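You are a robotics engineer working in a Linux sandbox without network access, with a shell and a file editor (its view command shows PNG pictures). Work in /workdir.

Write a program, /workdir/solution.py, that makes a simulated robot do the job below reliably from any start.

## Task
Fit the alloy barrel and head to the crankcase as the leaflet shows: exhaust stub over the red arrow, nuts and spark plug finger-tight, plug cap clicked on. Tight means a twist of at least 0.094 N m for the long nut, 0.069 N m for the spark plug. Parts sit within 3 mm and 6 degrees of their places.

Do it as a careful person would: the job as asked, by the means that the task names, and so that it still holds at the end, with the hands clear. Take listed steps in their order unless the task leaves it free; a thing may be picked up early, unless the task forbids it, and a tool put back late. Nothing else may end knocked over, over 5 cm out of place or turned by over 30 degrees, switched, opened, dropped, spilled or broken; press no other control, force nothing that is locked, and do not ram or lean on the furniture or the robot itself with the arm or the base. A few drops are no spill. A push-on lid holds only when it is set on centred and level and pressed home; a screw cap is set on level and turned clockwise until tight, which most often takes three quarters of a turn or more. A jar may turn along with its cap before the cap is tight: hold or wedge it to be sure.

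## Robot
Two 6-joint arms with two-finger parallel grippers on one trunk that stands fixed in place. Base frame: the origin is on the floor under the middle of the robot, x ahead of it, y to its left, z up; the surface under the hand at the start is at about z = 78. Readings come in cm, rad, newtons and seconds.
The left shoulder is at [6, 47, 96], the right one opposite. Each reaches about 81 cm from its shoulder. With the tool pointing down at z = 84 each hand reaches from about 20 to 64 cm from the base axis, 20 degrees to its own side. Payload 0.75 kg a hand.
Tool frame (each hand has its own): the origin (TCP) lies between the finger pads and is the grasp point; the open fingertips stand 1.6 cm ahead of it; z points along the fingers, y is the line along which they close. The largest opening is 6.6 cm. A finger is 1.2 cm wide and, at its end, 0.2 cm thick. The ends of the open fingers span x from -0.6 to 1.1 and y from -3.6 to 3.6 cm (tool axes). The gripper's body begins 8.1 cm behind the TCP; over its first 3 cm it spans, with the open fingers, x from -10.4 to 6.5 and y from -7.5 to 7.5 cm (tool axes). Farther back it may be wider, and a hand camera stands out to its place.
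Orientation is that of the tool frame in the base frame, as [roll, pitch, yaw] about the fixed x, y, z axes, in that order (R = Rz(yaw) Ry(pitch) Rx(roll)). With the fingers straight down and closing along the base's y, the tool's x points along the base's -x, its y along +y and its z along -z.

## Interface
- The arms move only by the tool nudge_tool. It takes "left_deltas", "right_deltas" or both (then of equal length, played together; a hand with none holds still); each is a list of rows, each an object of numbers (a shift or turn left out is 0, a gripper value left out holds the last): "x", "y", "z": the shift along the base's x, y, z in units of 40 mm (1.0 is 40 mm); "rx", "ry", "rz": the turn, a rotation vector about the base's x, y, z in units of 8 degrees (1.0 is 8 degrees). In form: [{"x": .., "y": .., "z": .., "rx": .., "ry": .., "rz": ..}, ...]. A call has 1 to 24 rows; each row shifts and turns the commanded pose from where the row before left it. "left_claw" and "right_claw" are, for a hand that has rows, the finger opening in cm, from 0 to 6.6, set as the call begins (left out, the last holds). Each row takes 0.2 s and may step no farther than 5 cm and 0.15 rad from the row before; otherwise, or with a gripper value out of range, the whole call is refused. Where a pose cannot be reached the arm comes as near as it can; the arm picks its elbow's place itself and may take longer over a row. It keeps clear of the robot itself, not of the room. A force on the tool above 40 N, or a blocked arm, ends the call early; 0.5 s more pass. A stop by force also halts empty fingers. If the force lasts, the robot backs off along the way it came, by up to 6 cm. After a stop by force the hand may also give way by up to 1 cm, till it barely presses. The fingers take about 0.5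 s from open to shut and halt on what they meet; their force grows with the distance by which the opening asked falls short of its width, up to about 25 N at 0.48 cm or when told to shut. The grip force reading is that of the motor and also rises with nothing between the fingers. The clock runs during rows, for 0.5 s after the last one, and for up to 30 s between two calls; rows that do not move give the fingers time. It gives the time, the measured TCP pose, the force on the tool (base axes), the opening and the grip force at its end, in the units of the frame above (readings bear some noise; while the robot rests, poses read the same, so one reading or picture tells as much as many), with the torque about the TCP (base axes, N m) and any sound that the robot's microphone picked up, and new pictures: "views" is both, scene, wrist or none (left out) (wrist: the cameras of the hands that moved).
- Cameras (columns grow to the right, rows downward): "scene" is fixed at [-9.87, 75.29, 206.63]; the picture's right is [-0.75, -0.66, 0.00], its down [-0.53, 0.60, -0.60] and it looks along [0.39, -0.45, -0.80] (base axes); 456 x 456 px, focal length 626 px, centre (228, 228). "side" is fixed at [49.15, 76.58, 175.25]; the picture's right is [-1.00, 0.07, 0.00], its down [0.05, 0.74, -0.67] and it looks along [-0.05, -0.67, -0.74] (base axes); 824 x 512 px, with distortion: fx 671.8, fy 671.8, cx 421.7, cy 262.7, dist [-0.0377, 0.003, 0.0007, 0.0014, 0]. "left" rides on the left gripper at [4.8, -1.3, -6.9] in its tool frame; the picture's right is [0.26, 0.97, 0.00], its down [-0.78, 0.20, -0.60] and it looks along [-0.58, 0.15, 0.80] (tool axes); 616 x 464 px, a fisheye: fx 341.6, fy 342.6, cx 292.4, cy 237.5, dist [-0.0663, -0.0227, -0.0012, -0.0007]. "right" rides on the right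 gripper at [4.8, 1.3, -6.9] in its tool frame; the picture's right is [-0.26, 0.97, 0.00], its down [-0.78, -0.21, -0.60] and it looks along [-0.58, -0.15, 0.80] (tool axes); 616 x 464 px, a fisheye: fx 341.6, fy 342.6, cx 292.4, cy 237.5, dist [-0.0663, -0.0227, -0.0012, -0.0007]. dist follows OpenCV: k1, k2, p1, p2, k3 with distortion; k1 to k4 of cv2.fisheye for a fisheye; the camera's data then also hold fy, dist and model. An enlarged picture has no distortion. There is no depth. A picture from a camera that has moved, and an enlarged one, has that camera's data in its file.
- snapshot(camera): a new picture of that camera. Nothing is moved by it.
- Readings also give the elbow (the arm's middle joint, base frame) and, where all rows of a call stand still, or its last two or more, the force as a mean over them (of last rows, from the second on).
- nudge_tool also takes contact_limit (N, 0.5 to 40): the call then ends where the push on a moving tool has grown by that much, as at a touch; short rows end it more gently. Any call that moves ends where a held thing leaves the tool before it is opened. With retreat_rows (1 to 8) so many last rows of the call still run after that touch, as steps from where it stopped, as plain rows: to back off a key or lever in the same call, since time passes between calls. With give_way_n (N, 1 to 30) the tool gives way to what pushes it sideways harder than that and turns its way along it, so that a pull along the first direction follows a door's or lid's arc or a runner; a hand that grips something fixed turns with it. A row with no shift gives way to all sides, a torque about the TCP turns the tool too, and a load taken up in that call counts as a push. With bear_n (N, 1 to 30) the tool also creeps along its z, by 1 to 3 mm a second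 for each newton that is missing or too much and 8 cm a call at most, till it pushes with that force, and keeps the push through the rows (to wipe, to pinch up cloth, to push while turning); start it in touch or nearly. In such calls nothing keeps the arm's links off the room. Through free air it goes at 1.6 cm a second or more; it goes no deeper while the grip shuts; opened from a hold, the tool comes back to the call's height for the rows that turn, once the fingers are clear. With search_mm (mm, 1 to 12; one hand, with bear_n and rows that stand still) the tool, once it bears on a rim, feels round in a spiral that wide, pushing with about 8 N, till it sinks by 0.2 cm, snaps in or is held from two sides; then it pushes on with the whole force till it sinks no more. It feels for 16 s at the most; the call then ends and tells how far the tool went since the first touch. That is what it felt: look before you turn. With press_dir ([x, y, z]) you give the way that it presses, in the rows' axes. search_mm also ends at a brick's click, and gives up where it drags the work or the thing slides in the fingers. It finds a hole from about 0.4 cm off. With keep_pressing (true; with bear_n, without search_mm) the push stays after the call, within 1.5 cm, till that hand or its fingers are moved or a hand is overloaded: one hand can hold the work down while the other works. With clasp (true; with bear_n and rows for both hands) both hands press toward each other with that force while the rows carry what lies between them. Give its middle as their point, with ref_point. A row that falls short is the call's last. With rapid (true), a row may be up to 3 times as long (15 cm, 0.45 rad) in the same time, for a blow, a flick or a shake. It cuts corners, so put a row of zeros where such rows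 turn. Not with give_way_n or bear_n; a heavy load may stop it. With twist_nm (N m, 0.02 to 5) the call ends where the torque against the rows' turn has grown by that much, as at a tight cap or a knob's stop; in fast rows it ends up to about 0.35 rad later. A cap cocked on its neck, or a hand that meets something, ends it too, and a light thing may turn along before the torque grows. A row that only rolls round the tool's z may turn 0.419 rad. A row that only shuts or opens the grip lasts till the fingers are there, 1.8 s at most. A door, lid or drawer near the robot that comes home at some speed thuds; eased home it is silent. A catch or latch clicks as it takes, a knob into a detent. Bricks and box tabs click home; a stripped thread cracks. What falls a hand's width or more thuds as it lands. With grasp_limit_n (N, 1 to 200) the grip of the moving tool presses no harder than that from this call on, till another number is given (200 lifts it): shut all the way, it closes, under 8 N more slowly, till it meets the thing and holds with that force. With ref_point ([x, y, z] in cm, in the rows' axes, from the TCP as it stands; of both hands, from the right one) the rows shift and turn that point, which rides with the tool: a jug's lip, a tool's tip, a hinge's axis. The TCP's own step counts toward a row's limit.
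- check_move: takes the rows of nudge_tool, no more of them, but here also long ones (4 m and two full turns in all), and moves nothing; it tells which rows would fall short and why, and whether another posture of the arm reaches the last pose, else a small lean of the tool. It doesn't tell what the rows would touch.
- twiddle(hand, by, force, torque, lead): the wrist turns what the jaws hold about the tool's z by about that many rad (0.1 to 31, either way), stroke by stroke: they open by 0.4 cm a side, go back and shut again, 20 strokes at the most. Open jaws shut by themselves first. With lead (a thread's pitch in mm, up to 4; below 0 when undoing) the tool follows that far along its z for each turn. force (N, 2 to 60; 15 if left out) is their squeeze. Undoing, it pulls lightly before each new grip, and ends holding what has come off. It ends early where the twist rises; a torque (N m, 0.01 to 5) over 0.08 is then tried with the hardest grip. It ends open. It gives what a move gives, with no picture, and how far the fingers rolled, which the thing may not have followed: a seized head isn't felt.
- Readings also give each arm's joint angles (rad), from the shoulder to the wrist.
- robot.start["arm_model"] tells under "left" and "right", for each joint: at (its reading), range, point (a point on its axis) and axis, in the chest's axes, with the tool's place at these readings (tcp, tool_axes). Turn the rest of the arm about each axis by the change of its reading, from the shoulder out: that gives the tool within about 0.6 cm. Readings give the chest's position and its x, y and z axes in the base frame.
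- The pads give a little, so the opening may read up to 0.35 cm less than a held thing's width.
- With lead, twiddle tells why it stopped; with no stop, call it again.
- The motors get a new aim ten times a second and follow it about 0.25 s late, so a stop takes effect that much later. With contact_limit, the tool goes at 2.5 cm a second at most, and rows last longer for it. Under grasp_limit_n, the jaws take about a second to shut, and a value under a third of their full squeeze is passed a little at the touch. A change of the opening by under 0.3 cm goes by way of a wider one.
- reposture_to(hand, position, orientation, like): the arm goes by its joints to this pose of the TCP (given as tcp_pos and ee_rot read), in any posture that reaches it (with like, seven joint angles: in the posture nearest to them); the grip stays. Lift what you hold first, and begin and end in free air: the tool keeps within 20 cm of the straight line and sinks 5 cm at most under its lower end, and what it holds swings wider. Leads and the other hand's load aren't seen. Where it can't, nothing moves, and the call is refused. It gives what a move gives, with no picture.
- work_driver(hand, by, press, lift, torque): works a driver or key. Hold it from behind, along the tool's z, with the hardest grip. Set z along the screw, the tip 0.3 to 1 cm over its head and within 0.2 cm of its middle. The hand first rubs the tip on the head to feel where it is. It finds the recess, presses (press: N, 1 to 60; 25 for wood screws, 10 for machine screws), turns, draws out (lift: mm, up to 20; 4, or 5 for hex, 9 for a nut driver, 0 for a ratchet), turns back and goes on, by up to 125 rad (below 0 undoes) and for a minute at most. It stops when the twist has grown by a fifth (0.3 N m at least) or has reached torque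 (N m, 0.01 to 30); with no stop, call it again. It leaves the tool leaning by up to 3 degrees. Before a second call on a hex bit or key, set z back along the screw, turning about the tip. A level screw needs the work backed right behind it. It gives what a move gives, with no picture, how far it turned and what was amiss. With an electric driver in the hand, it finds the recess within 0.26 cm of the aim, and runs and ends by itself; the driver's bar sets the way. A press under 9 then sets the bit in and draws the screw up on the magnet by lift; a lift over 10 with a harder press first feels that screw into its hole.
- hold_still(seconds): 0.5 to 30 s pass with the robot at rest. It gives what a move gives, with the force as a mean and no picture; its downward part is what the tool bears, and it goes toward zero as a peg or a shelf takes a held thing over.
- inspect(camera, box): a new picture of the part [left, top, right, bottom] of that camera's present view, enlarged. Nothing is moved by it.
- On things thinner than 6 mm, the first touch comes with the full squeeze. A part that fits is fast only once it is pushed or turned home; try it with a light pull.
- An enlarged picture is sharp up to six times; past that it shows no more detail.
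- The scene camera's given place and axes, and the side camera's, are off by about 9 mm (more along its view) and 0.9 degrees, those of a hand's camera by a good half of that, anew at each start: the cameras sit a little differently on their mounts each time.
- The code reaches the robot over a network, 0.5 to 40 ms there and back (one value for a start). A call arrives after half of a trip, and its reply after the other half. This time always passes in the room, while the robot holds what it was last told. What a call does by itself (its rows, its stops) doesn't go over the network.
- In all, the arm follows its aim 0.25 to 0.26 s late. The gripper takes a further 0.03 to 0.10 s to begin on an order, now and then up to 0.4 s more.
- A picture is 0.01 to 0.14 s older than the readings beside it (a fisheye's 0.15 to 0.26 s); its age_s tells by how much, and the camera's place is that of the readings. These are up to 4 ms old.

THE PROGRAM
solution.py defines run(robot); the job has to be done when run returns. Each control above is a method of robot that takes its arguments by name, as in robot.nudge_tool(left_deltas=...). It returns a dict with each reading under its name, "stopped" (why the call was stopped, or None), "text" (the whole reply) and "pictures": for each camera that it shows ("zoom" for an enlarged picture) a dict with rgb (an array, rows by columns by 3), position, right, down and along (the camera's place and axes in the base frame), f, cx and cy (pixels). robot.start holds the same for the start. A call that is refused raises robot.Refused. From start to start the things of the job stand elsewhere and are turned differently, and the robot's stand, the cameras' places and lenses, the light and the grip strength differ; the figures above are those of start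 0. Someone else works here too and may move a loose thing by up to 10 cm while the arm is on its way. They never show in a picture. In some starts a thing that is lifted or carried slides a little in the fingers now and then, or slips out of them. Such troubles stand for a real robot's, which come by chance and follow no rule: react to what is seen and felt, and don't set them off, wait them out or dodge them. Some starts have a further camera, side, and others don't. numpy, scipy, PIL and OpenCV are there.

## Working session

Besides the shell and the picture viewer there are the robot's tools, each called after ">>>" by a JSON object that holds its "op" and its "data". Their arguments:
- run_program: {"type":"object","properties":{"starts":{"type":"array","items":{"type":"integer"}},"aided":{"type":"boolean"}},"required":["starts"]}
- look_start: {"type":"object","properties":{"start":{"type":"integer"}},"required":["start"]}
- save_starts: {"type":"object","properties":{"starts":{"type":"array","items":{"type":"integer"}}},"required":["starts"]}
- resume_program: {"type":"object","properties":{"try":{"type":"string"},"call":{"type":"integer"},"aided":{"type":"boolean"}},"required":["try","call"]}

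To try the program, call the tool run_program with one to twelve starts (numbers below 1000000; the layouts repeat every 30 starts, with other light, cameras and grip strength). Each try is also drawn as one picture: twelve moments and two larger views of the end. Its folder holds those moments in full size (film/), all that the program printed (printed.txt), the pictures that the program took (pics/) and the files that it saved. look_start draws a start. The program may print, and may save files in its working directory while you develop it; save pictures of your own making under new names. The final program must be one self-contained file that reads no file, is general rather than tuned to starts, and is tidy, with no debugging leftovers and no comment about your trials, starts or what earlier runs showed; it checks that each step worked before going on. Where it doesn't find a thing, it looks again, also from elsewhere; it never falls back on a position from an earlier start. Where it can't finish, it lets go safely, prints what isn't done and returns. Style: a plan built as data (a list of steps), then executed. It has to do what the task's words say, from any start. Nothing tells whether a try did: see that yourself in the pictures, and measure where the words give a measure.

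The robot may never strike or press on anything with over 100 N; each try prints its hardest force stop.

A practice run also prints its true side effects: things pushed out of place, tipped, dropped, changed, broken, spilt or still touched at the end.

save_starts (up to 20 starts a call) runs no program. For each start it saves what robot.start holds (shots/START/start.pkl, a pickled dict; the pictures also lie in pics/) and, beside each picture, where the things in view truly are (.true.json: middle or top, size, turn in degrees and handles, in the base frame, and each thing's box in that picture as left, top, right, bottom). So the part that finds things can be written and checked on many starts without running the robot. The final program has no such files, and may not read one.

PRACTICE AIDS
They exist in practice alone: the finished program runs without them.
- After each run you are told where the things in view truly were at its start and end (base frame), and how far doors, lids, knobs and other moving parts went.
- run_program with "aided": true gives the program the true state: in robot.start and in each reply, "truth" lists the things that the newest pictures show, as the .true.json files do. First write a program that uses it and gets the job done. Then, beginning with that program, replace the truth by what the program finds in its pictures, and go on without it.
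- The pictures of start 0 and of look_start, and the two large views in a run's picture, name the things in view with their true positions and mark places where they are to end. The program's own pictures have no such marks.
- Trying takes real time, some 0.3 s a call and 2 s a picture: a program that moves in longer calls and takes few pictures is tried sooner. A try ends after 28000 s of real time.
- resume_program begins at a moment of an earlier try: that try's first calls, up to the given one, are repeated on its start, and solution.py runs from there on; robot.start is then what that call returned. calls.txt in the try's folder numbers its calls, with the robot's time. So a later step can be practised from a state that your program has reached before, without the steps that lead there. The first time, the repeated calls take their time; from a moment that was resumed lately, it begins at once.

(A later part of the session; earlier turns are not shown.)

```bash
cd /workdir; sed -n 80,140p runs/058_start669/log.txt | cut -c1-210; grep -c . runs/058_start669/log.txt; grep '!!' runs/058_start669/log.txt | cut -c1-200
```

```text
[210 317s]   sweep r [ 42.29 -28.24  79.2 ] ['alloy barrel']
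[211 317s]    examine r alloy barrel m0.18 n100 False [ 54.76 -30.92  82.  ] y-95.4 t2.3 | true [50.0, -35.6, 83.4] y-9.0 t90 z[76.6, 90.1]
[214 326s]   sweep r [ 55.12 -14.13  79.2 ] ['alloy barrel']
[217 331s]   sweep r [ 54.54 -43.74  79.2 ] ['alloy barrel']
[218 331s]    examine r alloy barrel m0.23 n110 False [ 49.2  -42.59  81.97] y-9.1 t1.8 | true [50.0, -35.6, 83.4] y-9.0 t90 z[76.6, 90.1]
[221 340s]   sweep r [42.78  7.02 79.2 ] ['alloy barrel']
[224 344s]   sweep r [ 32.07 -36.04  79.2 ] ['alloy barrel']
[227 347s]   sweep r [56.73 -0.46 79.2 ] ['alloy barrel']
[231 353s]   sweep l [48.75 10.95 79.2 ] ['alloy barrel']
[235 358s]   sweep r [36.1  -9.33 79.2 ] ['alloy barrel']
[238 361s]   sweep r [47.03 -0.91 79.2 ] ['alloy barrel']
[239 361s]    examine r alloy barrel m0.27 n129 False [32.03  5.48 83.03] y179.5 t20.3 | true [50.0, -35.6, 83.4] y-9.0 t90 z[76.6, 90.1]
[239 361s]    examine r alloy barrel m0.27 n129 False [32.03  5.48 83.03] y179.5 t20.3 | true [50.0, -35.6, 83.4] y-9.0 t90 z[76.6, 90.1]
[240 361s]    examine r alloy barrel m0.45 n205 False [31.17 28.98 82.64] y174.5 t23.5 | true [50.0, -35.6, 83.4] y-9.0 t90 z[76.6, 90.1]
[244 394s]   sweep l [42.02 32.67 79.2 ] ['alloy barrel']
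[248 400s]   sweep r [ 62.35 -32.    79.2 ] ['alloy barrel']
[249 400s]    examine r alloy barrel m0.29 n120 False [ 48.65 -42.93  81.98] y83.5 t1.9 | true [50.0, -35.6, 83.4] y-9.0 t90 z[76.6, 90.1]
[252 409s]   sweep r [ 57.55 -57.41  79.2 ] ['alloy barrel']
[257 417s]   sweep l [56.14 27.06 79.2 ] ['alloy barrel']
[260 421s]   sweep l [30.42 20.75 79.2 ] ['alloy barrel']
[261 421s]    examine l alloy barrel m0.43 n174 False [35.83 38.47 83.94] y-89.5 t14.1 | true [50.0, -35.6, 83.4] y-9.0 t90 z[76.6, 90.1]
[261 421s]    examine l alloy barrel m0.43 n174 False [35.83 38.47 83.94] y-89.5 t14.1 | true [50.0, -35.6, 83.4] y-9.0 t90 z[76.6, 90.1]
[262 421s]    examine l alloy barrel m0.27 n123 False [30.12  4.56 83.36] y-0.7 t13.2 | true [50.0, -35.6, 83.4] y-9.0 t90 z[76.6, 90.1]
[262 421s]    examine l alloy barrel m0.27 n123 False [30.12  4.56 83.36] y-0.7 t13.2 | true [50.0, -35.6, 83.4] y-9.0 t90 z[76.6, 90.1]
[263 421s]    examine l alloy barrel m0.44 n178 False [30.12 15.67 84.04] y-0.4 t15.0 | true [50.0, -35.6, 83.4] y-9.0 t90 z[76.6, 90.1]
[263 421s]    examine l alloy barrel m0.44 n178 False [30.12 15.67 84.04] y-0.4 t15.0 | true [50.0, -35.6, 83.4] y-9.0 t90 z[76.6, 90.1]
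[267 468s]   sweep r [ 33.64 -48.51  79.2 ] ['alloy barrel']
[270 470s]    examine r alloy barrel m0.28 n104 False [ 51.29 -23.68  83.19] y89.3 t1.5 | true [50.0, -35.6, 83.4] y-9.0 t90 z[76.6, 90.1]
[270 470s]    examine r alloy barrel m0.28 n104 False [ 51.29 -23.68  83.19] y89.3 t1.5 | true [50.0, -35.6, 83.4] y-9.0 t90 z[76.6, 90.1]
[274 481s]    examine r alloy barrel m0.37 n113 False [ 53.14   3.72 102.93] y12.0 t26.7 | true [50.0, -35.6, 83.4] y-9.0 t90 z[76.6, 90.1]
[274 481s]    examine r alloy barrel m0.37 n113 False [ 53.14   3.72 102.93] y12.0 t26.7 | true [50.0, -35.6, 83.4] y-9.0 t90 z[76.6, 90.1]
[277 492s]   sweep r [ 42.13 -26.88  79.2 ] ['alloy barrel']
[278 492s]    examine r alloy barrel m0.37 n176 False [ 50.26 -35.87  81.99] y-99.4 t2.4 | true [50.0, -35.6, 83.4] y-9.0 t90 z[76.6, 90.1]
[278 492s]    examine r alloy barrel m0.37 n176 False [ 50.26 -35.87  81.99] y-99.4 t2.4 | true [50.0, -35.6, 83.4] y-9.0 t90 z[76.6, 90.1]
[281 502s]    examine r alloy barrel m0.33 n147 False [ 46.94 -33.58  81.79] y88.9 t13.9 | true [50.0, -35.6, 83.4] y-9.0 t90 z[76.6, 90.1]
[281 502s]    examine r alloy barrel m0.33 n147 False [ 46.94 -33.58  81.79] y88.9 t13.9 | true [50.0, -35.6, 83.4] y-9.0 t90 z[76.6, 90.1]
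[284 513s]   sweep r [ 54.71 -12.7   79.2 ] ['alloy barrel']
[287 516s]   sweep r [ 54.44 -43.2   79.2 ] ['alloy barrel']
[288 516s]    examine r alloy barrel m0.28 n132 False [ 49.87 -37.22  81.93] y-102.8 t1.1 | true [50.0, -35.6, 83.4] y-9.0 t90 z[76.6, 90.1]
[291 528s]   sweep r [41.11  3.47 79.2 ] ['alloy barrel']
[295 534s]   sweep l [49.81 12.21 79.2 ] ['alloy barrel']
[299 539s]   sweep r [ 32.86 -37.47  79.2 ] ['alloy barrel']
[300 539s]    examine r alloy barrel m0.28 n76 False [ 52.63 -33.44  82.02] y175.2 t1.2 | true [50.0, -35.6, 83.4] y-9.0 t90 z[76.6, 90.1]
[300 539s]    examine r alloy barrel m0.28 n76 False [ 52.63 -33.44  82.02] y175.2 t1.2 | true [50.0, -35.6, 83.4] y-9.0 t90 z[76.6, 90.1]
[303 549s]   sweep r [54.69 -5.15 79.2 ] ['alloy barrel']
[306 552s]   sweep r [49.88  1.86 79.2 ] ['alloy barrel']
[307 552s]    examine r alloy barrel m0.34 n187 False [31.88 31.87 80.75] y-111.3 t23.6 | true [50.0, -35.6, 83.4] y-9.0 t90 z[76.6, 90.1]
[308 552s]    examine r alloy barrel m0.27 n133 False [31.65  9.66 81.49] y179.4 t29.2 | true [50.0, -35.6, 83.4] y-9.0 t90 z[76.6, 90.1]
[308 552s]    examine r alloy barrel m0.27 n133 False [31.65  9.66 81.49] y179.4 t29.2 | true [50.0, -35.6, 83.4] y-9.0 t90 z[76.6, 90.1]
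[311 588s]   sweep r [ 33.19 -20.68  79.2 ] ['alloy barrel']
[312 588s]    examine r alloy barrel m0.25 n126 False [ 50.97 -46.    81.99] y72.9 t1.8 | true [50.0, -35.6, 83.4] y-9.0 t90 z[76.6, 90.1]
[316 601s]   sweep l [41.93 32.57 79.2 ] ['alloy barrel']
[320 606s]   sweep r [ 60.96 -27.65  79.2 ] ['alloy barrel']
[321 606s]    examine r alloy barrel m0.44 n138 False [ 48.25 -34.04  82.02] y-2.7 t15.1 | true [50.0, -35.6, 83.4] y-9.0 t90 z[76.6, 90.1]
[321 606s]    examine r alloy barrel m0.44 n138 False [ 48.25 -34.04  82.02] y-2.7 t15.1 | true [50.0, -35.6, 83.4] y-9.0 t90 z[76.6, 90.1]
[324 616s]    examine r alloy barrel m0.45 n146 False [ 48.44 -33.48  82.69] y89.1 t21.8 | true [50.0, -35.6, 83.4] y-9.0 t90 z[76.6, 90.1]
[324 616s]    examine r alloy barrel m0.45 n146 False [ 48.44 -33.48  82.69] y89.1 t21.8 | true [50.0, -35.6, 83.4] y-9.0 t90 z[76.6, 90.1]
[327 632s]   sweep r [ 57.89 -55.18  79.2 ] ['alloy barrel']
[332 640s]   sweep l [36.91 28.19 79.2 ] ['alloy barrel']
[335 644s]   sweep l [58.03 34.21 79.2 ] ['alloy barrel']
[339 650s]   sweep r [ 33.79 -44.53  79.2 ] ['alloy barrel']
528
[197 294s] !! Setback in 'draw the crankcase within reach': the right arm was stopped in row 9 (right hand): the held thing left the tool; the commanded pose is now the measured one
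[411 835s] !! Setback in 'draw the crankcase within reach': the alloy barrel is nowhere to be seen
[625 1287s] !! Setback in 'draw the crankcase within reach': the alloy barrel is nowhere to be seen
[833 1728s] !! Setback in 'draw the crankcase within reach': the alloy barrel is nowhere to be seen
[1035 2129s] !! Setback in 'draw the crankcase within reach': the alloy barrel is nowhere to be seen
[1248 2545s] !! Setback in 'draw the crankcase within reach': the alloy barrel is nowhere to be seen
```

```bash
cd /workdir; cat src/h_recognise.py src/i_sight.py
```

```text
# ---------------------------------------------------------------- recognising things in a picture

FINGER_GREY = np.array([-0.13, -0.22, -1.09])       # the fingers' tint, against the wood's
COLOURS = {             # ranges of red over green, green over blue and brightness, against the wood's
    "wood": ((-0.06, 0.06), (-0.09, 0.09), (-0.7, 0.5)),
    "brass": ((-0.08, 0.16), (0.12, 1.2), (-1.3, 1)),
    "copper": ((0.1, 0.45), (-0.04, 0.35), (-1, 1)),
    "red": ((0.42, 2), (-0.4, 0.1), (-2.5, 1)),
    "green": ((-1, -0.3), (-0.1, 0.25), (-1, 1)),
    "blue": ((-0.8, -0.25), (-0.75, -0.36), (-1.5, 1)),
    "metal": ((-0.24, -0.06), (-0.38, -0.13), (-1.2, 1)),
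}
TUMBLES = {40: 8, 60: 12, 78: 12, 95: 12, 115: 12, 138: 8, 162: 8, 180: 1}     # tilts, and about how many axes


def tints(view):
    """For each pixel, the logarithms of red over green, green over blue, and green."""
    red, green, blue = np.log(cv2.GaussianBlur(view.rgb.astype(np.float32), (0, 0), 1.2) + 8).T
    return np.array([red - green, green - blue, green]).T


def wood_tint(view):
    """The tint that a camera gives to the board; the grey fingers show what colour cast it has."""
    (shape, tool), seen = view.screens[0], tints(view)
    tint = np.median(seen[covered(view, [apply(tool, solid) for solid in shape.solids])], axis=0) - FINGER_GREY
    near = norm((seen - tint) * [1, 1, 0.1], axis=2) < 0.05
    return np.median(seen[near], axis=0) if near.mean() > 0.01 else tint


def coloured(view, wood, colour):
    low, high = np.transpose(COLOURS[colour]) + wood
    return cv2.inRange(tints(view), low, high) > 0


def covered(view, solids):
    """The pixels on which these convex solids (lists of corners) lie."""
    mask, back = np.zeros(view.rgb.shape[:2], np.uint8), inv(view.pose)
    for corners in solids:
        pairs = (corners[:, None] + corners).reshape(-1, 3) / 2
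        ahead = pairs[apply(back, pairs)[:, 2] > 1]
        if len(ahead) > 2:
            cv2.fillConvexPoly(mask, cv2.convexHull(view.project(ahead).astype(np.int32)), 1)
    return mask > 0


def level_grid(low, high, step, z):
    x, y = np.meshgrid(np.arange(low[0], high[0], step), np.arange(low[1], high[1], step), indexing="ij")
    return np.dstack([x, y, np.full_like(x, z)])


def from_above(view, mask, grid):
    """A mask of the picture, laid on a level grid of points."""
    return cv2.remap(mask.astype(np.float32), view.project(grid).astype(np.float32), None, cv2.INTER_LINEAR)


def board_in(views, woods):
    """The board's pose: the rectangle of its size that holds most wood, then fitted by its edges."""
    grid = level_grid((10, -80), (90, 80), 0.5, BOARD_TOP)
    wood = np.max([from_above(view, coloured(view, tint, "wood"), grid)
                   for view, tint in zip(views, woods)], axis=0)
    fits = []
    for yaw in np.arange(-8, 9, 2) * DEG:
        corners = apply(flat(40, 75, 0, yaw), at_height(rectangle(*2 * BOARD_HALF), 0))
        stencil = cv2.fillConvexPoly(np.zeros((81, 151), np.float32), corners[:, 1::-1].round().astype(int), 1)
        filled = cv2.filter2D(wood, -1, stencil / stencil.sum(), borderType=cv2.BORDER_CONSTANT)
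        best = grid[filled > filled.max() - 0.003].mean(axis=0)
        fits.append((filled.max(), flat(*best, yaw)))
    filled, pose = max(fits, key=lambda fit: fit[0])
    for reach in (1.6, 0.5):
        pose = fit_shape(views, WORKPLACE.shape, pose, doubt(pose, 1, 0.01, 2, 0.005), reach).pose
    return pose if filled > 0.4 else None


def blobs(view, mask, kind, level):
    """Points, at the height of a thing that rests on a level, where a mask has a patch of its size."""
    step, width = (0.2, 0.5) if kind.radius < 2 else (0.5, 0.45 * kind.radius)
    height = level + (1.0 if kind is CRANKCASE else 0.6 * kind.height)
    middle = view.on_level(view.size / 2, height)[0]
    grid = level_grid(middle - 36, middle + 36, step, height)
    share = cv2.GaussianBlur(from_above(view, mask, grid), (0, 0), width / step)
    span = int(1.5 * min(kind.size, 6) / step) | 1
    peaks = (share > 0.2) & (share == cv2.dilate(share, np.ones((span, span))))
    points = []
    for point in grid[peaks][np.argsort(-share[peaks])]:
        if all(norm(point - other) > 0.8 * kind.size for other in points):
            points.append(point)
    return points


def resting_doubt(kind, pose, slop, settled=True):
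    """How well a pose is known when a thing lies flat, or may lean on something."""
    tilt, height = (0.5, 0.03) if settled else (8, 0.4)
    yaw = 15 if kind.period or tilt_of(pose) > 0.3 else 0.1
    return doubt(pose, 0.5 + slop, tilt + 1.2 * slop, yaw, height + 0.5 * slop, kind.middle)


def merit(fit):
    return fit.share - 3 / (fit.count + 10)


def worth(fit):
    """A fit's merit, and a reward for explaining many edges; for choosing among fits to one picture."""
    return merit(fit) + 0.3 * math.log(fit.count + 1)


def guesses(kind, leaning):
    """Poses, about its foot point, in which a thing might rest flat or lean on something."""
    small = kind.radius < 2
    rests = kind.rests
    if leaning and small:
        rests = [shift(0, 0, kind.middle[2] * abs(math.cos(tilt)) + 0.6 * math.sin(tilt)) @ turn(EX * tilt)
                 @ shift(-kind.middle) for tilt in np.array([25, 50, 72, 108]) * DEG]
    elif leaning:
        rests = [turn([*axis, 0]) for tilt in (7, 20) for axis in ring(tilt * DEG, 8 if tilt > 10 else 4)]
    for rest in rests:
        period = kind.period if tilt_of(rest) < 0.01 or not small else 2 * np.pi
        for yaw in np.arange(0, period or 0.1, (15 if small or leaning else 10) * DEG):
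            yield turn(EZ * yaw) @ rest


def gaps_to(screens, points):
    """How far each point lies outside some placed shapes."""
    return np.min([np.full(len(points), np.inf)]
                  + [shape.gap(apply(inv(pose), points)) for shape, pose in screens], axis=0)


def landed(kind, pose, ray, screens):
    """The pose, moved along a ray to where the thing just touches what bears it."""
    depths = np.arange(-3, 2, 0.1)
    points = (apply(pose, kind.skin) + depths[:, None, None] * ray).reshape(-1, 3)
    free = gaps_to(screens, points).reshape(len(depths), -1).min(axis=1) > 0.32
    return shift(ray * min(depths[:-1][free[:-1] & ~free[1:]], key=abs, default=0)) @ pose


def polish(view, kind, pose, prior, widths, screens, leaning):
    """Fits a thing within ever narrower bands. A small one that leans is kept in touch with what
    bears it, since a picture tells little of its distance."""
    fit = Fit(pose)
    for width in widths:
        hold = np.zeros(6)
        if leaning and kind.radius < 2:
            ray = unit(apply(fit.pose, kind.middle) - view.pose[:3, 3])
            pose = fit.pose = landed(kind, fit.pose, ray, screens)
            hold = 100 * np.r_[ray @ pose[:3, :3], np.cross(kind.middle, ray @ pose[:3, :3])]
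        fit = fit_shape([view], kind.shape, fit.pose, prior + np.outer(hold, hold), width, screens, pose)
    return fit


def recognise(view, kind, point, levels, slop, screens, leaning=False):
    """The best fit of a kind of thing near the line of sight to a point; slop (cm) is how far off
    the camera's pose may put it."""
    pixel, tried = view.project(point), []
    for level, guess in itertools.product(levels, guesses(kind, leaning)):
        anchor = apply(guess, EZ * PLATE_TOP if kind is CRANKCASE else kind.middle)
        pose = shift(view.on_level(pixel, level + anchor[2])[0] - anchor) @ guess
        tried.append(slide_onto(view, kind.shape, pose, 0.6 * kind.size, 0.05 + 0.035 * kind.size,
                                True, screens))
    widths = 0.2 + 0.06 * kind.size, 0.1 + 0.02 * kind.size
    fits = [polish(view, kind, pose, resting_doubt(kind, pose, slop, not leaning), widths, screens, leaning)
            for pose, _ in sorted(tried, key=lambda entry: -entry[1])[:4 + 2 * len(levels)]]
    return max(fits, key=lambda fit: worth(fit) + 0.5 * np.clip(
        gaps_to(screens, apply(fit.pose, kind.skin)).min() + 0.15 + slop, -0.4, 0))


def recognise_tumbled(view, kind, point, levels, screens, mask):
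    """The best fit of a large thing that has fallen over, and the share of it that a mask covers."""
    def cover(pose):
        return view.sample(mask, view.project(apply(pose, kind.skin[None, ::5]))).mean()

    def improve(pose):
        return polish(view, kind, pose, resting_doubt(kind, pose, 0.5, False), (0.55, 0.2), screens, True)

    mask, pixel, tried = mask.astype(np.float32), view.project(point), []
    axes = np.concatenate([ring(tilt * DEG, count) for tilt, count in TUMBLES.items()])
    for level, axis, yaw in itertools.product(levels[:2], axes, np.arange(0, np.pi, 15 * DEG)):
        guess = kind.grounded(turn(EZ * yaw) @ turn([*axis, 0]))
        anchor = apply(guess, kind.middle)
        pose = shift(view.on_level(pixel, level + anchor[2])[0] - anchor) @ guess
        pose, score = slide_onto(view, kind.shape, pose, 3.0, 0.26, True, screens)
        tried.append((score * cover(pose), pose))
    fits = [improve(pose) for _, pose in sorted(tried, key=lambda entry: -entry[0])[:24]]
    for count in (8, 3, 1):
        fits = [improve(fit.pose) for fit in sorted(fits, key=lambda fit: -worth(fit) - cover(fit.pose))[:count]]
    return fits[0], cover(fits[0].pose)


def stub_sign(view, pose, screens):
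    """1 if a picture shows the stub of a barrel with this pose, -1 if it shows none there, else 0."""
    if len(view.outline(STUB, pose, screens)[0]) < 40:
        return 0
    score = merit(fit_shape([view], STUB, pose, doubt(pose, 0.05, 0.5), 0.2, screens))
    return int(score > 0.62) - int(score < 0.35)


def refit(view, kind, poses, prior, reach, screens, level=True, leaning=False):
    """The best fit from some likely poses, each as it is and slid by up to reach cm onto edges."""
    fits, widths = [], (0.15 + 0.015 * kind.size * min(reach, 2), 0.1)
    for pose in poses:
        slid, _ = slide_onto(view, kind.shape, pose, reach, 0.04 + 0.01 * kind.size + 0.03 * reach, level, screens)
        for start in [slid] + [pose] * int(apart(pose, slid)[0] > 0.1):
            fits.append(polish(view, kind, start, prior, widths, screens, leaning))
        best = max(fits, key=lambda fit: worth(fit) - 0.3 * apart(fit.pose, poses[0])[1])
        if merit(best) > 0.85 and apart(best.pose, pose)[1] < 0.08:
            break
    return best
# ---------------------------------------------------------------- looking

SWEEP = 17.0            # radius of the patch of table that one picture searches
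LIKELY = np.array([50.0, 0, BOARD_TOP])     # the middle of where the arms can work


class Sight:
    """Finds things with the hands' cameras, and measures where they are."""

    def __init__(self, scene):
        self.scene = scene
        self.calibration = Calibration(scene.arms)
        self.woods = {}                                 # arm -> the board's tint in its camera
        self.postures = {arm: [arm.q] for arm in scene.arms}    # those calibrated so far

    def screens(self, eye, point, radius, *but):
        """The shapes and poses of what may stand between an eye and a ball round a point."""
        placed = [(thing.kind, thing.pose) for thing in self.scene.standing(self.scene.board, *but)]
        placed += [(arm.held.kind, arm.tool() @ arm.grip) for arm in self.scene.arms
                   if arm.held and arm.held not in but]
        sight = np.linspace(eye, point, 25)
        screens = [(kind.shape, pose) for kind, pose in placed
                   if norm(sight - apply(pose, kind.middle), axis=1).min() < kind.size + radius]
        if self.scene.board.pose is not None:
            screens.append((WORKPLACE.shape, shift(0, 0, -0.3) @ self.scene.board.pose))
        return screens

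    def viewpoints(self, arm, point, near, far, count=12, roll=1.0):
        """Some free postures from which an arm's camera looks down on a point, past the fingers."""
        gaze, found = unit([-0.34, 0.12 * arm.outward, 0.94]), []
        for *angles, distance in self.scene.chance.uniform([-0.4, -roll, -0.5, near],
                                                           [1.2, roll, 0.5, far], (2500, 4)):
            pose = arm.leaning(point, *angles)
            if pose[2, :3] @ gaze < -0.66:
                q = arm.solve(pose @ shift(-arm.eye()[:3, 3] - gaze * distance))
                if (q is not None and abs(q[3]) < 1.2 and q[4] > 0.5 and arm.tool(q)[2, 3] > BOARD_TOP + 11
                        and self.scene.clearance(arm, q) > 3):
                    found.append(q)
                    if len(found) == count:
                        break
        return found

    def in_view(self, arm, q, points, *but):
        """Which of the points a posture would show in one picture."""
        tool, middle = arm.tool(q), points.mean(axis=0)
        eye = (tool @ arm.eye())[:3, 3]
        shown = norm(np.cross(points - middle, unit(middle - eye)), axis=1) < SWEEP
        for shape, pose in self.screens(eye, middle, SWEEP, *but) + [(fingers(arm.opening), tool)]:
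            shown &= ~shape.hides(apply(inv(pose), points), apply(inv(pose), eye), grow=0.2)
        return shown

    def face(self, arm, points, near, far, *but):
        """Takes a camera to where it sees most of these points; tells which they are."""
        postures = self.viewpoints(arm, points.mean(axis=0), near, far)
        if not postures:
            return np.zeros(len(points), bool)
        self.scene.go(arm, max(postures, key=lambda q: self.in_view(arm, q, points, *but).mean()
                               - 0.04 * norm(q - arm.q)))
        return self.in_view(arm, arm.q, points, *but)

    # -- finding

    def ground(self):
        """Points all over where things may be."""
        if self.scene.board.pose is None:
            return level_grid((30, -45), (72, 45), 3, BOARD_TOP).reshape(-1, 3)
        points = level_grid((-17, -69), (23, 47), 3, 0.3).reshape(-1, 3)
        return apply(self.scene.board.pose, points[WORKPLACE.shape.gap(points + EZ * 2) > 0.4])

    def search(self, wanted, arm=None, slop=0.0, rounds=3):
        """Looks the table over, from where they were last and from new sides, till all are found."""
        for round_number in range(rounds):
            for thing in [thing for thing in wanted if thing.last is not None and self.scene.surveyed]:
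                if thing.kind in PARTS and thing.kind.radius > 2:
                    self.look_closely([thing], thing.kind, np.r_[thing.last[:2], BOARD_TOP] + thing.kind.middle)
                if round_number and thing.pose is None and self.scene.engine.pose is not None:
                    self.search_engine(thing)
            unseen = self.ground()
            for _ in range(16):
                missing = [thing for thing in wanted if thing.pose is None]
                if not missing or len(unseen) == 0:
                    break
                focus = LIKELY - 40 * EY if missing[0].last is None else missing[0].last
                patches = norm(unseen - unseen[:, None], axis=2) < SWEEP - 2
< truncated lines 290-314 >
..., view, kind):
        """The pixels of a kind's colour that lie over the free part of the table and on no known thing like it."""
        wood, board, colour = self.woods[arm], self.scene.board.pose, kind.colour
        mask = coloured(view, wood, colour)
        known = view.screens + [(thing.kind.shape, thing.pose) for thing in self.scene.standing(self.scene.board)
                                if colour in ("metal", thing.kind.colour)]
        solids = [apply(pose, solid) for shape, pose in known for solid in shape.solids]
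        if board is not None:
            solids += [apply(board, solid) for solid in FIXTURES.solids if solid[:, 2].max() > 2]
            mask &= covered(view, [apply(board, at_height(rectangle(21.5, 60, centre=(2.5, -11)), 0))])
            if colour == "metal":
                mask &= (covered(view, [apply(board, at_height(rectangle(*BOARD_HALF - 0.7), 0))])
                         | (tints(view)[..., 2] > wood[2] - (0.25 if kind.radius < 2 else 0.42)))
        return mask & (cv2.dilate(covered(view, solids).astype(np.uint8), np.ones((13, 13))) == 0)

    def identify(self, arm, view, missing, slop, thorough, level=BOARD_TOP):
        """Looks at each patch of a picture that might be a missing thing, and goes nearer when in doubt."""
        doubtful = []
        for kind in sorted({thing.kind for thing in missing}, key=lambda kind: -kind.size):
            for point in blobs(view, self.unexplained(arm, view, kind), kind, level)[:6]:
                fit = self.examine(arm, missing, kind, point, slop, thorough, False)
                if fit and merit(fit) > (0.3 if thorough else 0.45):
                    point = apply(fit.pose, kind.middle * (1 if kind is BARREL else min(1, 2 / kind.height)))
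                    doubtful.append((-merit(fit), kind, point))
        for _, kind, point in sorted(doubtful, key=lambda entry: entry[0]):
            self.look_closely(missing, kind, point, arm if slop else None, slop)

    def look_closely(self, missing, kind, point, arm=None, slop=0.0):
        """Takes a camera near a point, and looks there for a missing thing of a kind."""
        if self.unaccounted(missing, kind, point + EZ, point):
            arm = arm or self.scene.nearest_arms(point)[0]
            self.face(arm, point + at_height(ring(kind.radius, 8), 0.3), 22 + kind.size, 36 + kind.size)
            self.examine(arm, missing, kind, point, slop, True, True)

    def unaccounted(self, missing, kind, eye, point):
        """A missing thing of a kind, unless a known one lies on the line of sight to a point."""
        known = [other.middle() for other in self.scene.standing() if other.kind is kind]
        if any(norm(np.cross(point - middle, unit(point - eye))) < 1.2 for middle in known):
            return None
        return next((thing for thing in missing if thing.kind is kind and thing.pose is None), None)

    def examine(self, arm, missing, kind, point, slop, thorough, near):
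        """Notes a missing thing's pose if an enlarged picture of a point shows it; else gives the best fit."""
        thing = self.unaccounted(missing, kind, (arm.tool() @ arm.eye())[:3, 3], point)
        view = thing and arm.look(point + EZ * 6 * (kind is CRANKCASE), 1.2 * kind.size + 1)
        if view is None:
            return None
        fit, leans = self.best_fit(view, thing, point, slop, thorough)
        if kind.weight and thing.last is not None and not self.convinces(arm, view, kind, fit):
            other, cover = recognise_tumbled(
                view, kind, point, self.scene.levels(kind, point),
                self.screens(view.pose[:3, 3], point, kind.size, thing), self.unexplained(arm, view, kind))
            if merit(other) > max(merit(fit), 1.4 - cover):
                fit, leans = other, True
        rival = {BARREL: HEAD, HEAD: BARREL}.get(kind)
        if rival and merit(self.best_fit(view, Thing(rival), point, slop, False)[0]) > merit(fit):
            return None
        if not self.convinces(arm, view, kind, fit) or leans and not near:
            return fit
        thing.pose = fit.pose if slop else self.scene.settled(kind, fit.pose)
        return None

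    def best_fit(self, view, thing, point, slop, thorough):
        """The best fit of a thing near a point, however it rests; tells also whether it leans."""
        kind, levels = thing.kind, self.scene.levels(thing.kind, point)
        screens = self.screens(view.pose[:3, 3], point, kind.size, thing)
        fit = recognise(view, kind, point, levels, slop, screens)
        if merit(fit) < 0.85 and (thorough or not slop and abs(self.scene.inside_board(point)) < kind.size + 1):
            leaning = recognise(view, kind, point, levels, slop, screens, leaning=True)
            if worth(leaning) > worth(fit) + 0.12:
                return leaning, True
        return fit, False

    def convinces(self, arm, view, kind, fit):
        """Whether most of a fitted thing is in view, lies on edges, has its colour and has room there."""
        whole = len(kind.shape.outline(apply(inv(fit.pose), view.pose[:3, 3]))[0])
        patch = covered(view, [apply(fit.pose, solid) for solid in kind.shape.solids])
        sunk = self.scene.board.pose is not None and kind.radius < 2 and WORKPLACE.shape.gap(
            self.scene.on_board(apply(fit.pose, [kind.middle])))[0] < 0.25
        return (merit(fit) > kind.fair and fit.count > 0.5 * whole and not sunk
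                and coloured(view, self.woods[arm], kind.colour)[patch].mean() > (0.4 if kind.radius < 2 else 0.15))

    def find_arrow(self, arm):
        """Turns the crankcase's pose, which looks alike after half a turn, so that -y is the arrow's side."""
        engine = self.scene.engine
        for side in (-1, 1) * 3:
            patch = apply(engine.pose, at_height(ring(0.3, 8, (0, 5.35 * side)), PLATE_TOP + 0.25))
            view = arm.look(patch, 3) if self.face(arm, patch, 28, 42).all() else None
            for colour, arrow_side in (("red", side), ("blue", -side)) if view else ():
                if from_above(view, coloured(view, self.woods[arm], colour), patch[None]).mean() > 0.7:
                    engine.pose = engine.pose @ turn(EZ * np.pi * (arrow_side > 0))
                    return
        raise Setback("the red arrow is not to be seen")

    def find_stub(self, barrel):
        """Turns the barrel's pose to the one of its four sides that has the stub, or alone may have it."""
        sides = [turn(EZ * quarters * np.pi / 2) for quarters in range(4)]
        for attempt in range(10):
            arm = self.scene.nearest_arms(barrel.middle())[attempt // 4 % 2]
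            side = barrel.pose @ sides[attempt % len(sides)] @ shift(-0.4 * EY)
            self.face(arm, apply(side, STUB.edges[:, :3]), 26, 40)
            view, fit = self.refit(arm, barrel, [barrel.pose], doubt(barrel.pose, 0.3, 1), 1.0)
            if fit:
                screens = self.screens(view.pose[:3, 3], barrel.middle(), BARREL.size, barrel)
                signs = [stub_sign(view, fit.pose @ side, screens) for side in sides]
                sides = [side for side, sign in zip(sides, signs) if sign == max(signs)]
            if len(sides) == 1:
                barrel.pose = barrel.pose @ sides[0]
                return
        barrel.lose()
        raise Setback("the exhaust stub is not to be seen")

    # -- measuring

    def refit(self, arm, thing, poses, prior, reach, riders=None, **manner):
        """Takes a picture of where a thing should be; gives it, and the fit if that is good. The
        crankcase is fitted with these riders, or else with all that is on it."""
        if riders is None:
            riders = self.scene.mounted() if thing is self.scene.engine else []
        kind = self.scene.assembly(thing, riders) if riders else thing.kind
        view = arm.look(apply(poses[0], kind.skin), reach + 0.3)
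        if view is None:
            return None, None
        screens = self.screens(view.pose[:3, 3], apply(poses[0], kind.middle), kind.size, thing, *riders)
        fit = refit(view, kind, poses, prior, reach, screens, **manner)
        return view, fit if merit(fit) > kind.fair - 0.08 and fit.count > 35 else None

    def relocate(self, arm, thing, poses, settled, reach):
        """Finds a standing thing anew near one of some poses; tells whether it could."""
        kind = thing.kind
        view, fit = self.refit(arm, thing, poses, resting_doubt(kind, poses[0], 0.1, settled), reach,
                               leaning=not settled)
        if view and kind not in (CRANKCASE, BARREL) and thing.carrier is None and not (fit and merit(fit) > 0.78):
            other, _ = self.best_fit(view, thing, thing.middle(), 0.0, True)
            if self.convinces(arm, view, kind, other) and not (fit and worth(fit) > worth(other) - 0.1):
                fit = other
        if fit:
            thing.pose = self.scene.settled(kind, fit.pose)
        return fit is not None

    def measure(self, arm, thing, reach=1.0):
        """Tells whether a thing is still about in its place, and notes where exactly."""
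        pose = thing.pose
        twists = [0, 10, -10, 25, -25] if thing.kind.period or tilt_of(pose) > 0.3 else [0]
        return self.relocate(arm, thing, [spun(pose, twist * DEG, thing.middle()) for twist in twists],
                             self.scene.settled(thing.kind, pose) is not pose, reach)

    def follow_engine(self, arm):
        """Looks from farther off where the engine stands now."""
        engine = self.scene.engine
        for reach in (1.0, 5.0, 11.0, 11.0):
            self.face(arm, apply(engine.pose, CRANKCASE.skin), 30 + reach, 40 + reach, engine, *self.scene.mounted())
            if self.measure(arm, engine, reach):
                return
        if self.scene.mounted():
            raise Setback("the engine is not to be seen")
        engine.lose()

    def measure_grip(self, arm):
        """Finds how a thing sits in the fingers; tells whether it could."""
        pinch = shift(0.2, 0, TIP - 0.2)
        slips = itertools.product((0, 10, -10, 22, -22, 38, -38), (0, 13, -13, 28, -28))
        poses = [arm.tool() @ pinch @ turn(EY * pitch * DEG) @ inv(pinch) @ arm.grip @ turn(EZ * twist * DEG)
                 for pitch, twist in sorted(slips, key=lambda slip: norm(slip, 1))[:23]]
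        prior = doubt(LYING @ arm.grip, 0.4, 5, 8, 0.15, apply(inv(arm.grip), pinch[:3, 3]))
        _, fit = self.refit(arm, arm.held, poses, prior, 0.8, level=False)
        if fit:
            arm.grip = inv(arm.tool()) @ fit.pose
        return fit is not None

    # -- calibrating

    def sight_fingers(self, arm):
        """Learns how the camera sits on the hand from how it sees the fingers."""
        for opening in (2.0, 6.0):
            arm.jaws(opening)
            view, shape, fits = arm.look(apply(arm.tool(), [0.4, 0, 1]), 4.5), fingers(arm.opening), []
            view.pose, view.screens = arm.eye(), []
            for depth in (-1, -0.5, 0, 0.5, 1):
                pose, _ = slide_onto(view, shape, shift(depth * view.pose[:3, 2]), 1.6, 0.06)
                fit = fit_shape([view], shape, pose, doubt(pose, 0.5, 0.6), 0.2)
                fits.append(fit_shape([view], shape, fit.pose, doubt(pose, 0.5, 0.6), 0.06))
            if max(map(merit, fits)) < 0.68:
                return False
            self.calibration.note(arm, view, max(fits, key=merit))
            self.calibration.solve()
        return True

    def sight_mark(self, arm, thing):
        """Learns from how a thing looks from a posture unlike the earlier ones; tells whether it was seen."""
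        done, calibration = self.postures[arm], self.calibration
        postures = self.viewpoints(arm, apply(thing.pose, 0.6 * thing.kind.middle), 26, 45, 40, roll=2.9)
        if not postures:
            return False
        self.scene.go(arm, max(postures, key=lambda q: norm((q - done) * [3, 3, 3, 1.5, 1.5, 1], axis=1).min()))
        reach = 5.0 if len(done) < 5 or not calibration.has_seen(arm, thing) else 1.5
        poses = [thing.pose @ pose_of(self.scene.chance.normal(0, [0.4] * 3 + [2 * DEG] * 3) * min(k, 1))
                 for k in range(6)]
        view, fit = self.refit(arm, thing, poses, doubt(thing.pose, 2, 5), reach, level=False)
        if fit and merit(fit) > thing.kind.fair and fit.count > 80:
            done.append(arm.q)
            calibration.note(arm, view, fit, thing)
            calibration.solve()
        return fit is not None

    def overview(self, arm):
        """A wide picture of an arm's half of the table."""
        middle = LIKELY + [-3, 13 * arm.outward - 4, 0]
        self.face(arm, middle + at_height(ring(12, 12), 0), 44, 52)
        view = arm.look(middle, 32)
        if view is None:
            raise Setback("the table is out of view")
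        self.woods[arm] = wood_tint(view)
        return view

    def calibrate(self):
        """Learns the errors of both arms' readings, and finds the board."""
        scene = self.scene
        gaskets = [thing for thing in scene.parts if thing.kind in GASKETS]
        right, left = scene.arms
        for arm, marks, shared in ((left, gaskets, []), (right, [scene.engine], gaskets[:1])):
            arm.jaws(FULL_OPENING)
            self.identify(arm, self.overview(arm), [mark for mark in marks if mark.pose is None], 3.0, False)
            self.find(marks, arm, slop=3.0)
            fingers_seen = self.sight_fingers(arm)
            for number in range(24):
                count = len(self.postures[arm])
                if count > 10 and fingers_seen:
                    break
                choice = marks + shared * (count > 5)
                mark = choice[number % len(choice)]
                if not self.sight_mark(arm, mark) and not self.sight_mark(arm, mark) and mark in marks:
                    mark.lose()
                    self.calibration.marks.pop(mark, None)
                    self.find([mark], arm, slop=3.0)
                fingers_seen = fingers_seen or self.sight_fingers(arm)
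            else:
                raise Setback(f"the {arm.side} arm's errors could not be learnt")
        self.find_board()

    def find_board(self):
        """Finds the board; if it has slid since it was last found, so have the parts on it."""
        scene, before = self.scene, self.scene.board.pose
        views = [self.overview(arm) for arm in scene.arms]
        pose = board_in(views, [self.woods[arm] for arm in scene.arms])
        if pose is None or before is not None and apart(before, pose)[0] > 8:
            raise Setback("the parts board is not to be seen")
        if before is not None and max(np.divide(apart(before, pose), (0.6, 0.02))) > 1:
            for part in scene.standing(scene.board, scene.engine):
                if scene.inside_board(part.middle()) > 0:
                    part.pose = pose @ inv(before) @ part.pose
        scene.board.pose = pose
```

```bash
cd /workdir; ls runs/058_start669 | head -30; ls runs/058_start669/o_0[23]* | head -60; cat tools/ck.py; sed -n 80,112p src/i_sight.py
```

```text
calls.txt
ck_0000.pkl
ck_0110.pkl
ck_0177.pkl
ck_0197.pkl
ck_0411.pkl
ck_0625.pkl
ck_0833.pkl
ck_1035.pkl
film
film.png
log.txt
o_0008.jpg
o_0009.jpg
o_0010.jpg
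o_0020.jpg
o_0024.jpg
o_0028.jpg
o_0032.jpg
o_0037.jpg
o_0042.jpg
o_0046.jpg
o_0049.jpg
o_0052.jpg
o_0055.jpg
o_0059.jpg
o_0060.jpg
o_0063.jpg
o_0072.jpg
o_0075.jpg
runs/058_start669/o_0204.jpg
runs/058_start669/o_0207.jpg
runs/058_start669/o_0210.jpg
runs/058_start669/o_0211.jpg
runs/058_start669/o_0214.jpg
runs/058_start669/o_0217.jpg
runs/058_start669/o_0218.jpg
runs/058_start669/o_0221.jpg
runs/058_start669/o_0224.jpg
runs/058_start669/o_0227.jpg
runs/058_start669/o_0231.jpg
runs/058_start669/o_0235.jpg
runs/058_start669/o_0238.jpg
runs/058_start669/o_0239.jpg
runs/058_start669/o_0240.jpg
runs/058_start669/o_0244.jpg
runs/058_start669/o_0248.jpg
runs/058_start669/o_0249.jpg
runs/058_start669/o_0252.jpg
runs/058_start669/o_0257.jpg
runs/058_start669/o_0260.jpg
runs/058_start669/o_0261.jpg
runs/058_start669/o_0262.jpg
runs/058_start669/o_0263.jpg
runs/058_start669/o_0267.jpg
runs/058_start669/o_0270.jpg
runs/058_start669/o_0274.jpg
runs/058_start669/o_0277.jpg
runs/058_start669/o_0278.jpg
runs/058_start669/o_0281.jpg
runs/058_start669/o_0284.jpg
runs/058_start669/o_0287.jpg
runs/058_start669/o_0288.jpg
runs/058_start669/o_0291.jpg
runs/058_start669/o_0295.jpg
runs/058_start669/o_0299.jpg
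runs/058_start669/o_0300.jpg
runs/058_start669/o_0303.jpg
runs/058_start669/o_0306.jpg
runs/058_start669/o_0307.jpg
runs/058_start669/o_0308.jpg
runs/058_start669/o_0311.jpg
runs/058_start669/o_0312.jpg
runs/058_start669/o_0316.jpg
runs/058_start669/o_0320.jpg
runs/058_start669/o_0321.jpg
runs/058_start669/o_0324.jpg
runs/058_start669/o_0327.jpg
runs/058_start669/o_0332.jpg
runs/058_start669/o_0335.jpg
runs/058_start669/o_0339.jpg
runs/058_start669/o_0342.jpg
runs/058_start669/o_0346.jpg
runs/058_start669/o_0349.jpg
runs/058_start669/o_0350.jpg
runs/058_start669/o_0353.jpg
runs/058_start669/o_0356.jpg
runs/058_start669/o_0357.jpg
runs/058_start669/o_0360.jpg
runs/058_start669/o_0363.jpg
exec(open('/workdir/tools/env.py').read())
def loadck(path):
    I={**{k.name:k for k in PARTS+[CRANKCASE,WORKPLACE]},'robot':None,**{f'seat{i}':s[2] for i,s in reversed(list(enumerate(PLAN))) if len(s)>2}}
    class Un(pickle.Unpickler):
        def persistent_load(s,k): return globals()[k[4:]] if k.startswith('cls:') else I[k]
    return Un(open(path,'rb')).load()[0]
def records(p):
    f=open(p,'rb')
    while f.peek(1): yield pickle.load(f)
def views(run,**want):
    out=[]
    for z in records(run+'/views.pkl'):
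        if all(z.get(k)==v for k,v in want.items()):
            v=View(dict(rgb=cv2.imdecode(z['jpg'],1),f=z['f'],cx=z['cx'],cy=z['cy']),z['pose'],[(fingers(z['w']),z['tool'])] if 'tool' in z else []);v.z=z;out.append(v)
    return out
                missing = [thing for thing in wanted if thing.pose is None]
                if not missing or len(unseen) == 0:
                    break
                focus = LIKELY - 40 * EY if missing[0].last is None else missing[0].last
                patches = norm(unseen - unseen[:, None], axis=2) < SWEEP - 2
                patch = np.flatnonzero(patches[np.argmax(patches @ np.exp(-norm(unseen - focus, axis=1) / 30))])
                looker = arm or self.scene.nearest_arms(unseen[patch].mean(axis=0))[0]
                shown = self.face(looker, unseen[patch], 34, 46)
                view = looker.look(unseen[patch].mean(axis=0), SWEEP + 2) if shown.any() else None
                if view:
                    self.identify(looker, view, missing, slop, round_number > 0)
                unseen = np.delete(unseen, patch[shown] if shown.mean() > 0.2 else patch, axis=0)

    def search_engine(self, thing):
        """Looks whether a thing has fallen on top of the engine."""
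        arm, engine = self.scene.arms[0], self.scene.engine
        top = apply(engine.pose, at_height(ring(5, 8), STUD_TOP))
        view = arm.look(top, 7) if self.face(arm, top, 26, 36, engine).any() else None
        if view and thing.kind.radius < 2:
            self.identify(arm, view, [thing], 0.0, True, top[0, 2] - 1.5)
        elif view:
            self.examine(arm, [thing], thing.kind, top.mean(axis=0) + thing.kind.middle, 0.0, True, True)

    def find(self, wanted, arm=None, slop=0.0):
        self.search(wanted, arm, slop)
        for thing in wanted:
            if thing.pose is None:
                raise Setback(f"the {thing.kind.name} is nowhere to be seen")

    def unexplained(self, arm, view, kind):
        """The pixels of a kind's colour that lie over the free part of the table and on no known thing like it."""
        wood, board, colour = self.woods[arm], self.scene.board.pose, kind.colour
        mask = coloured(view, wood, colour)
```

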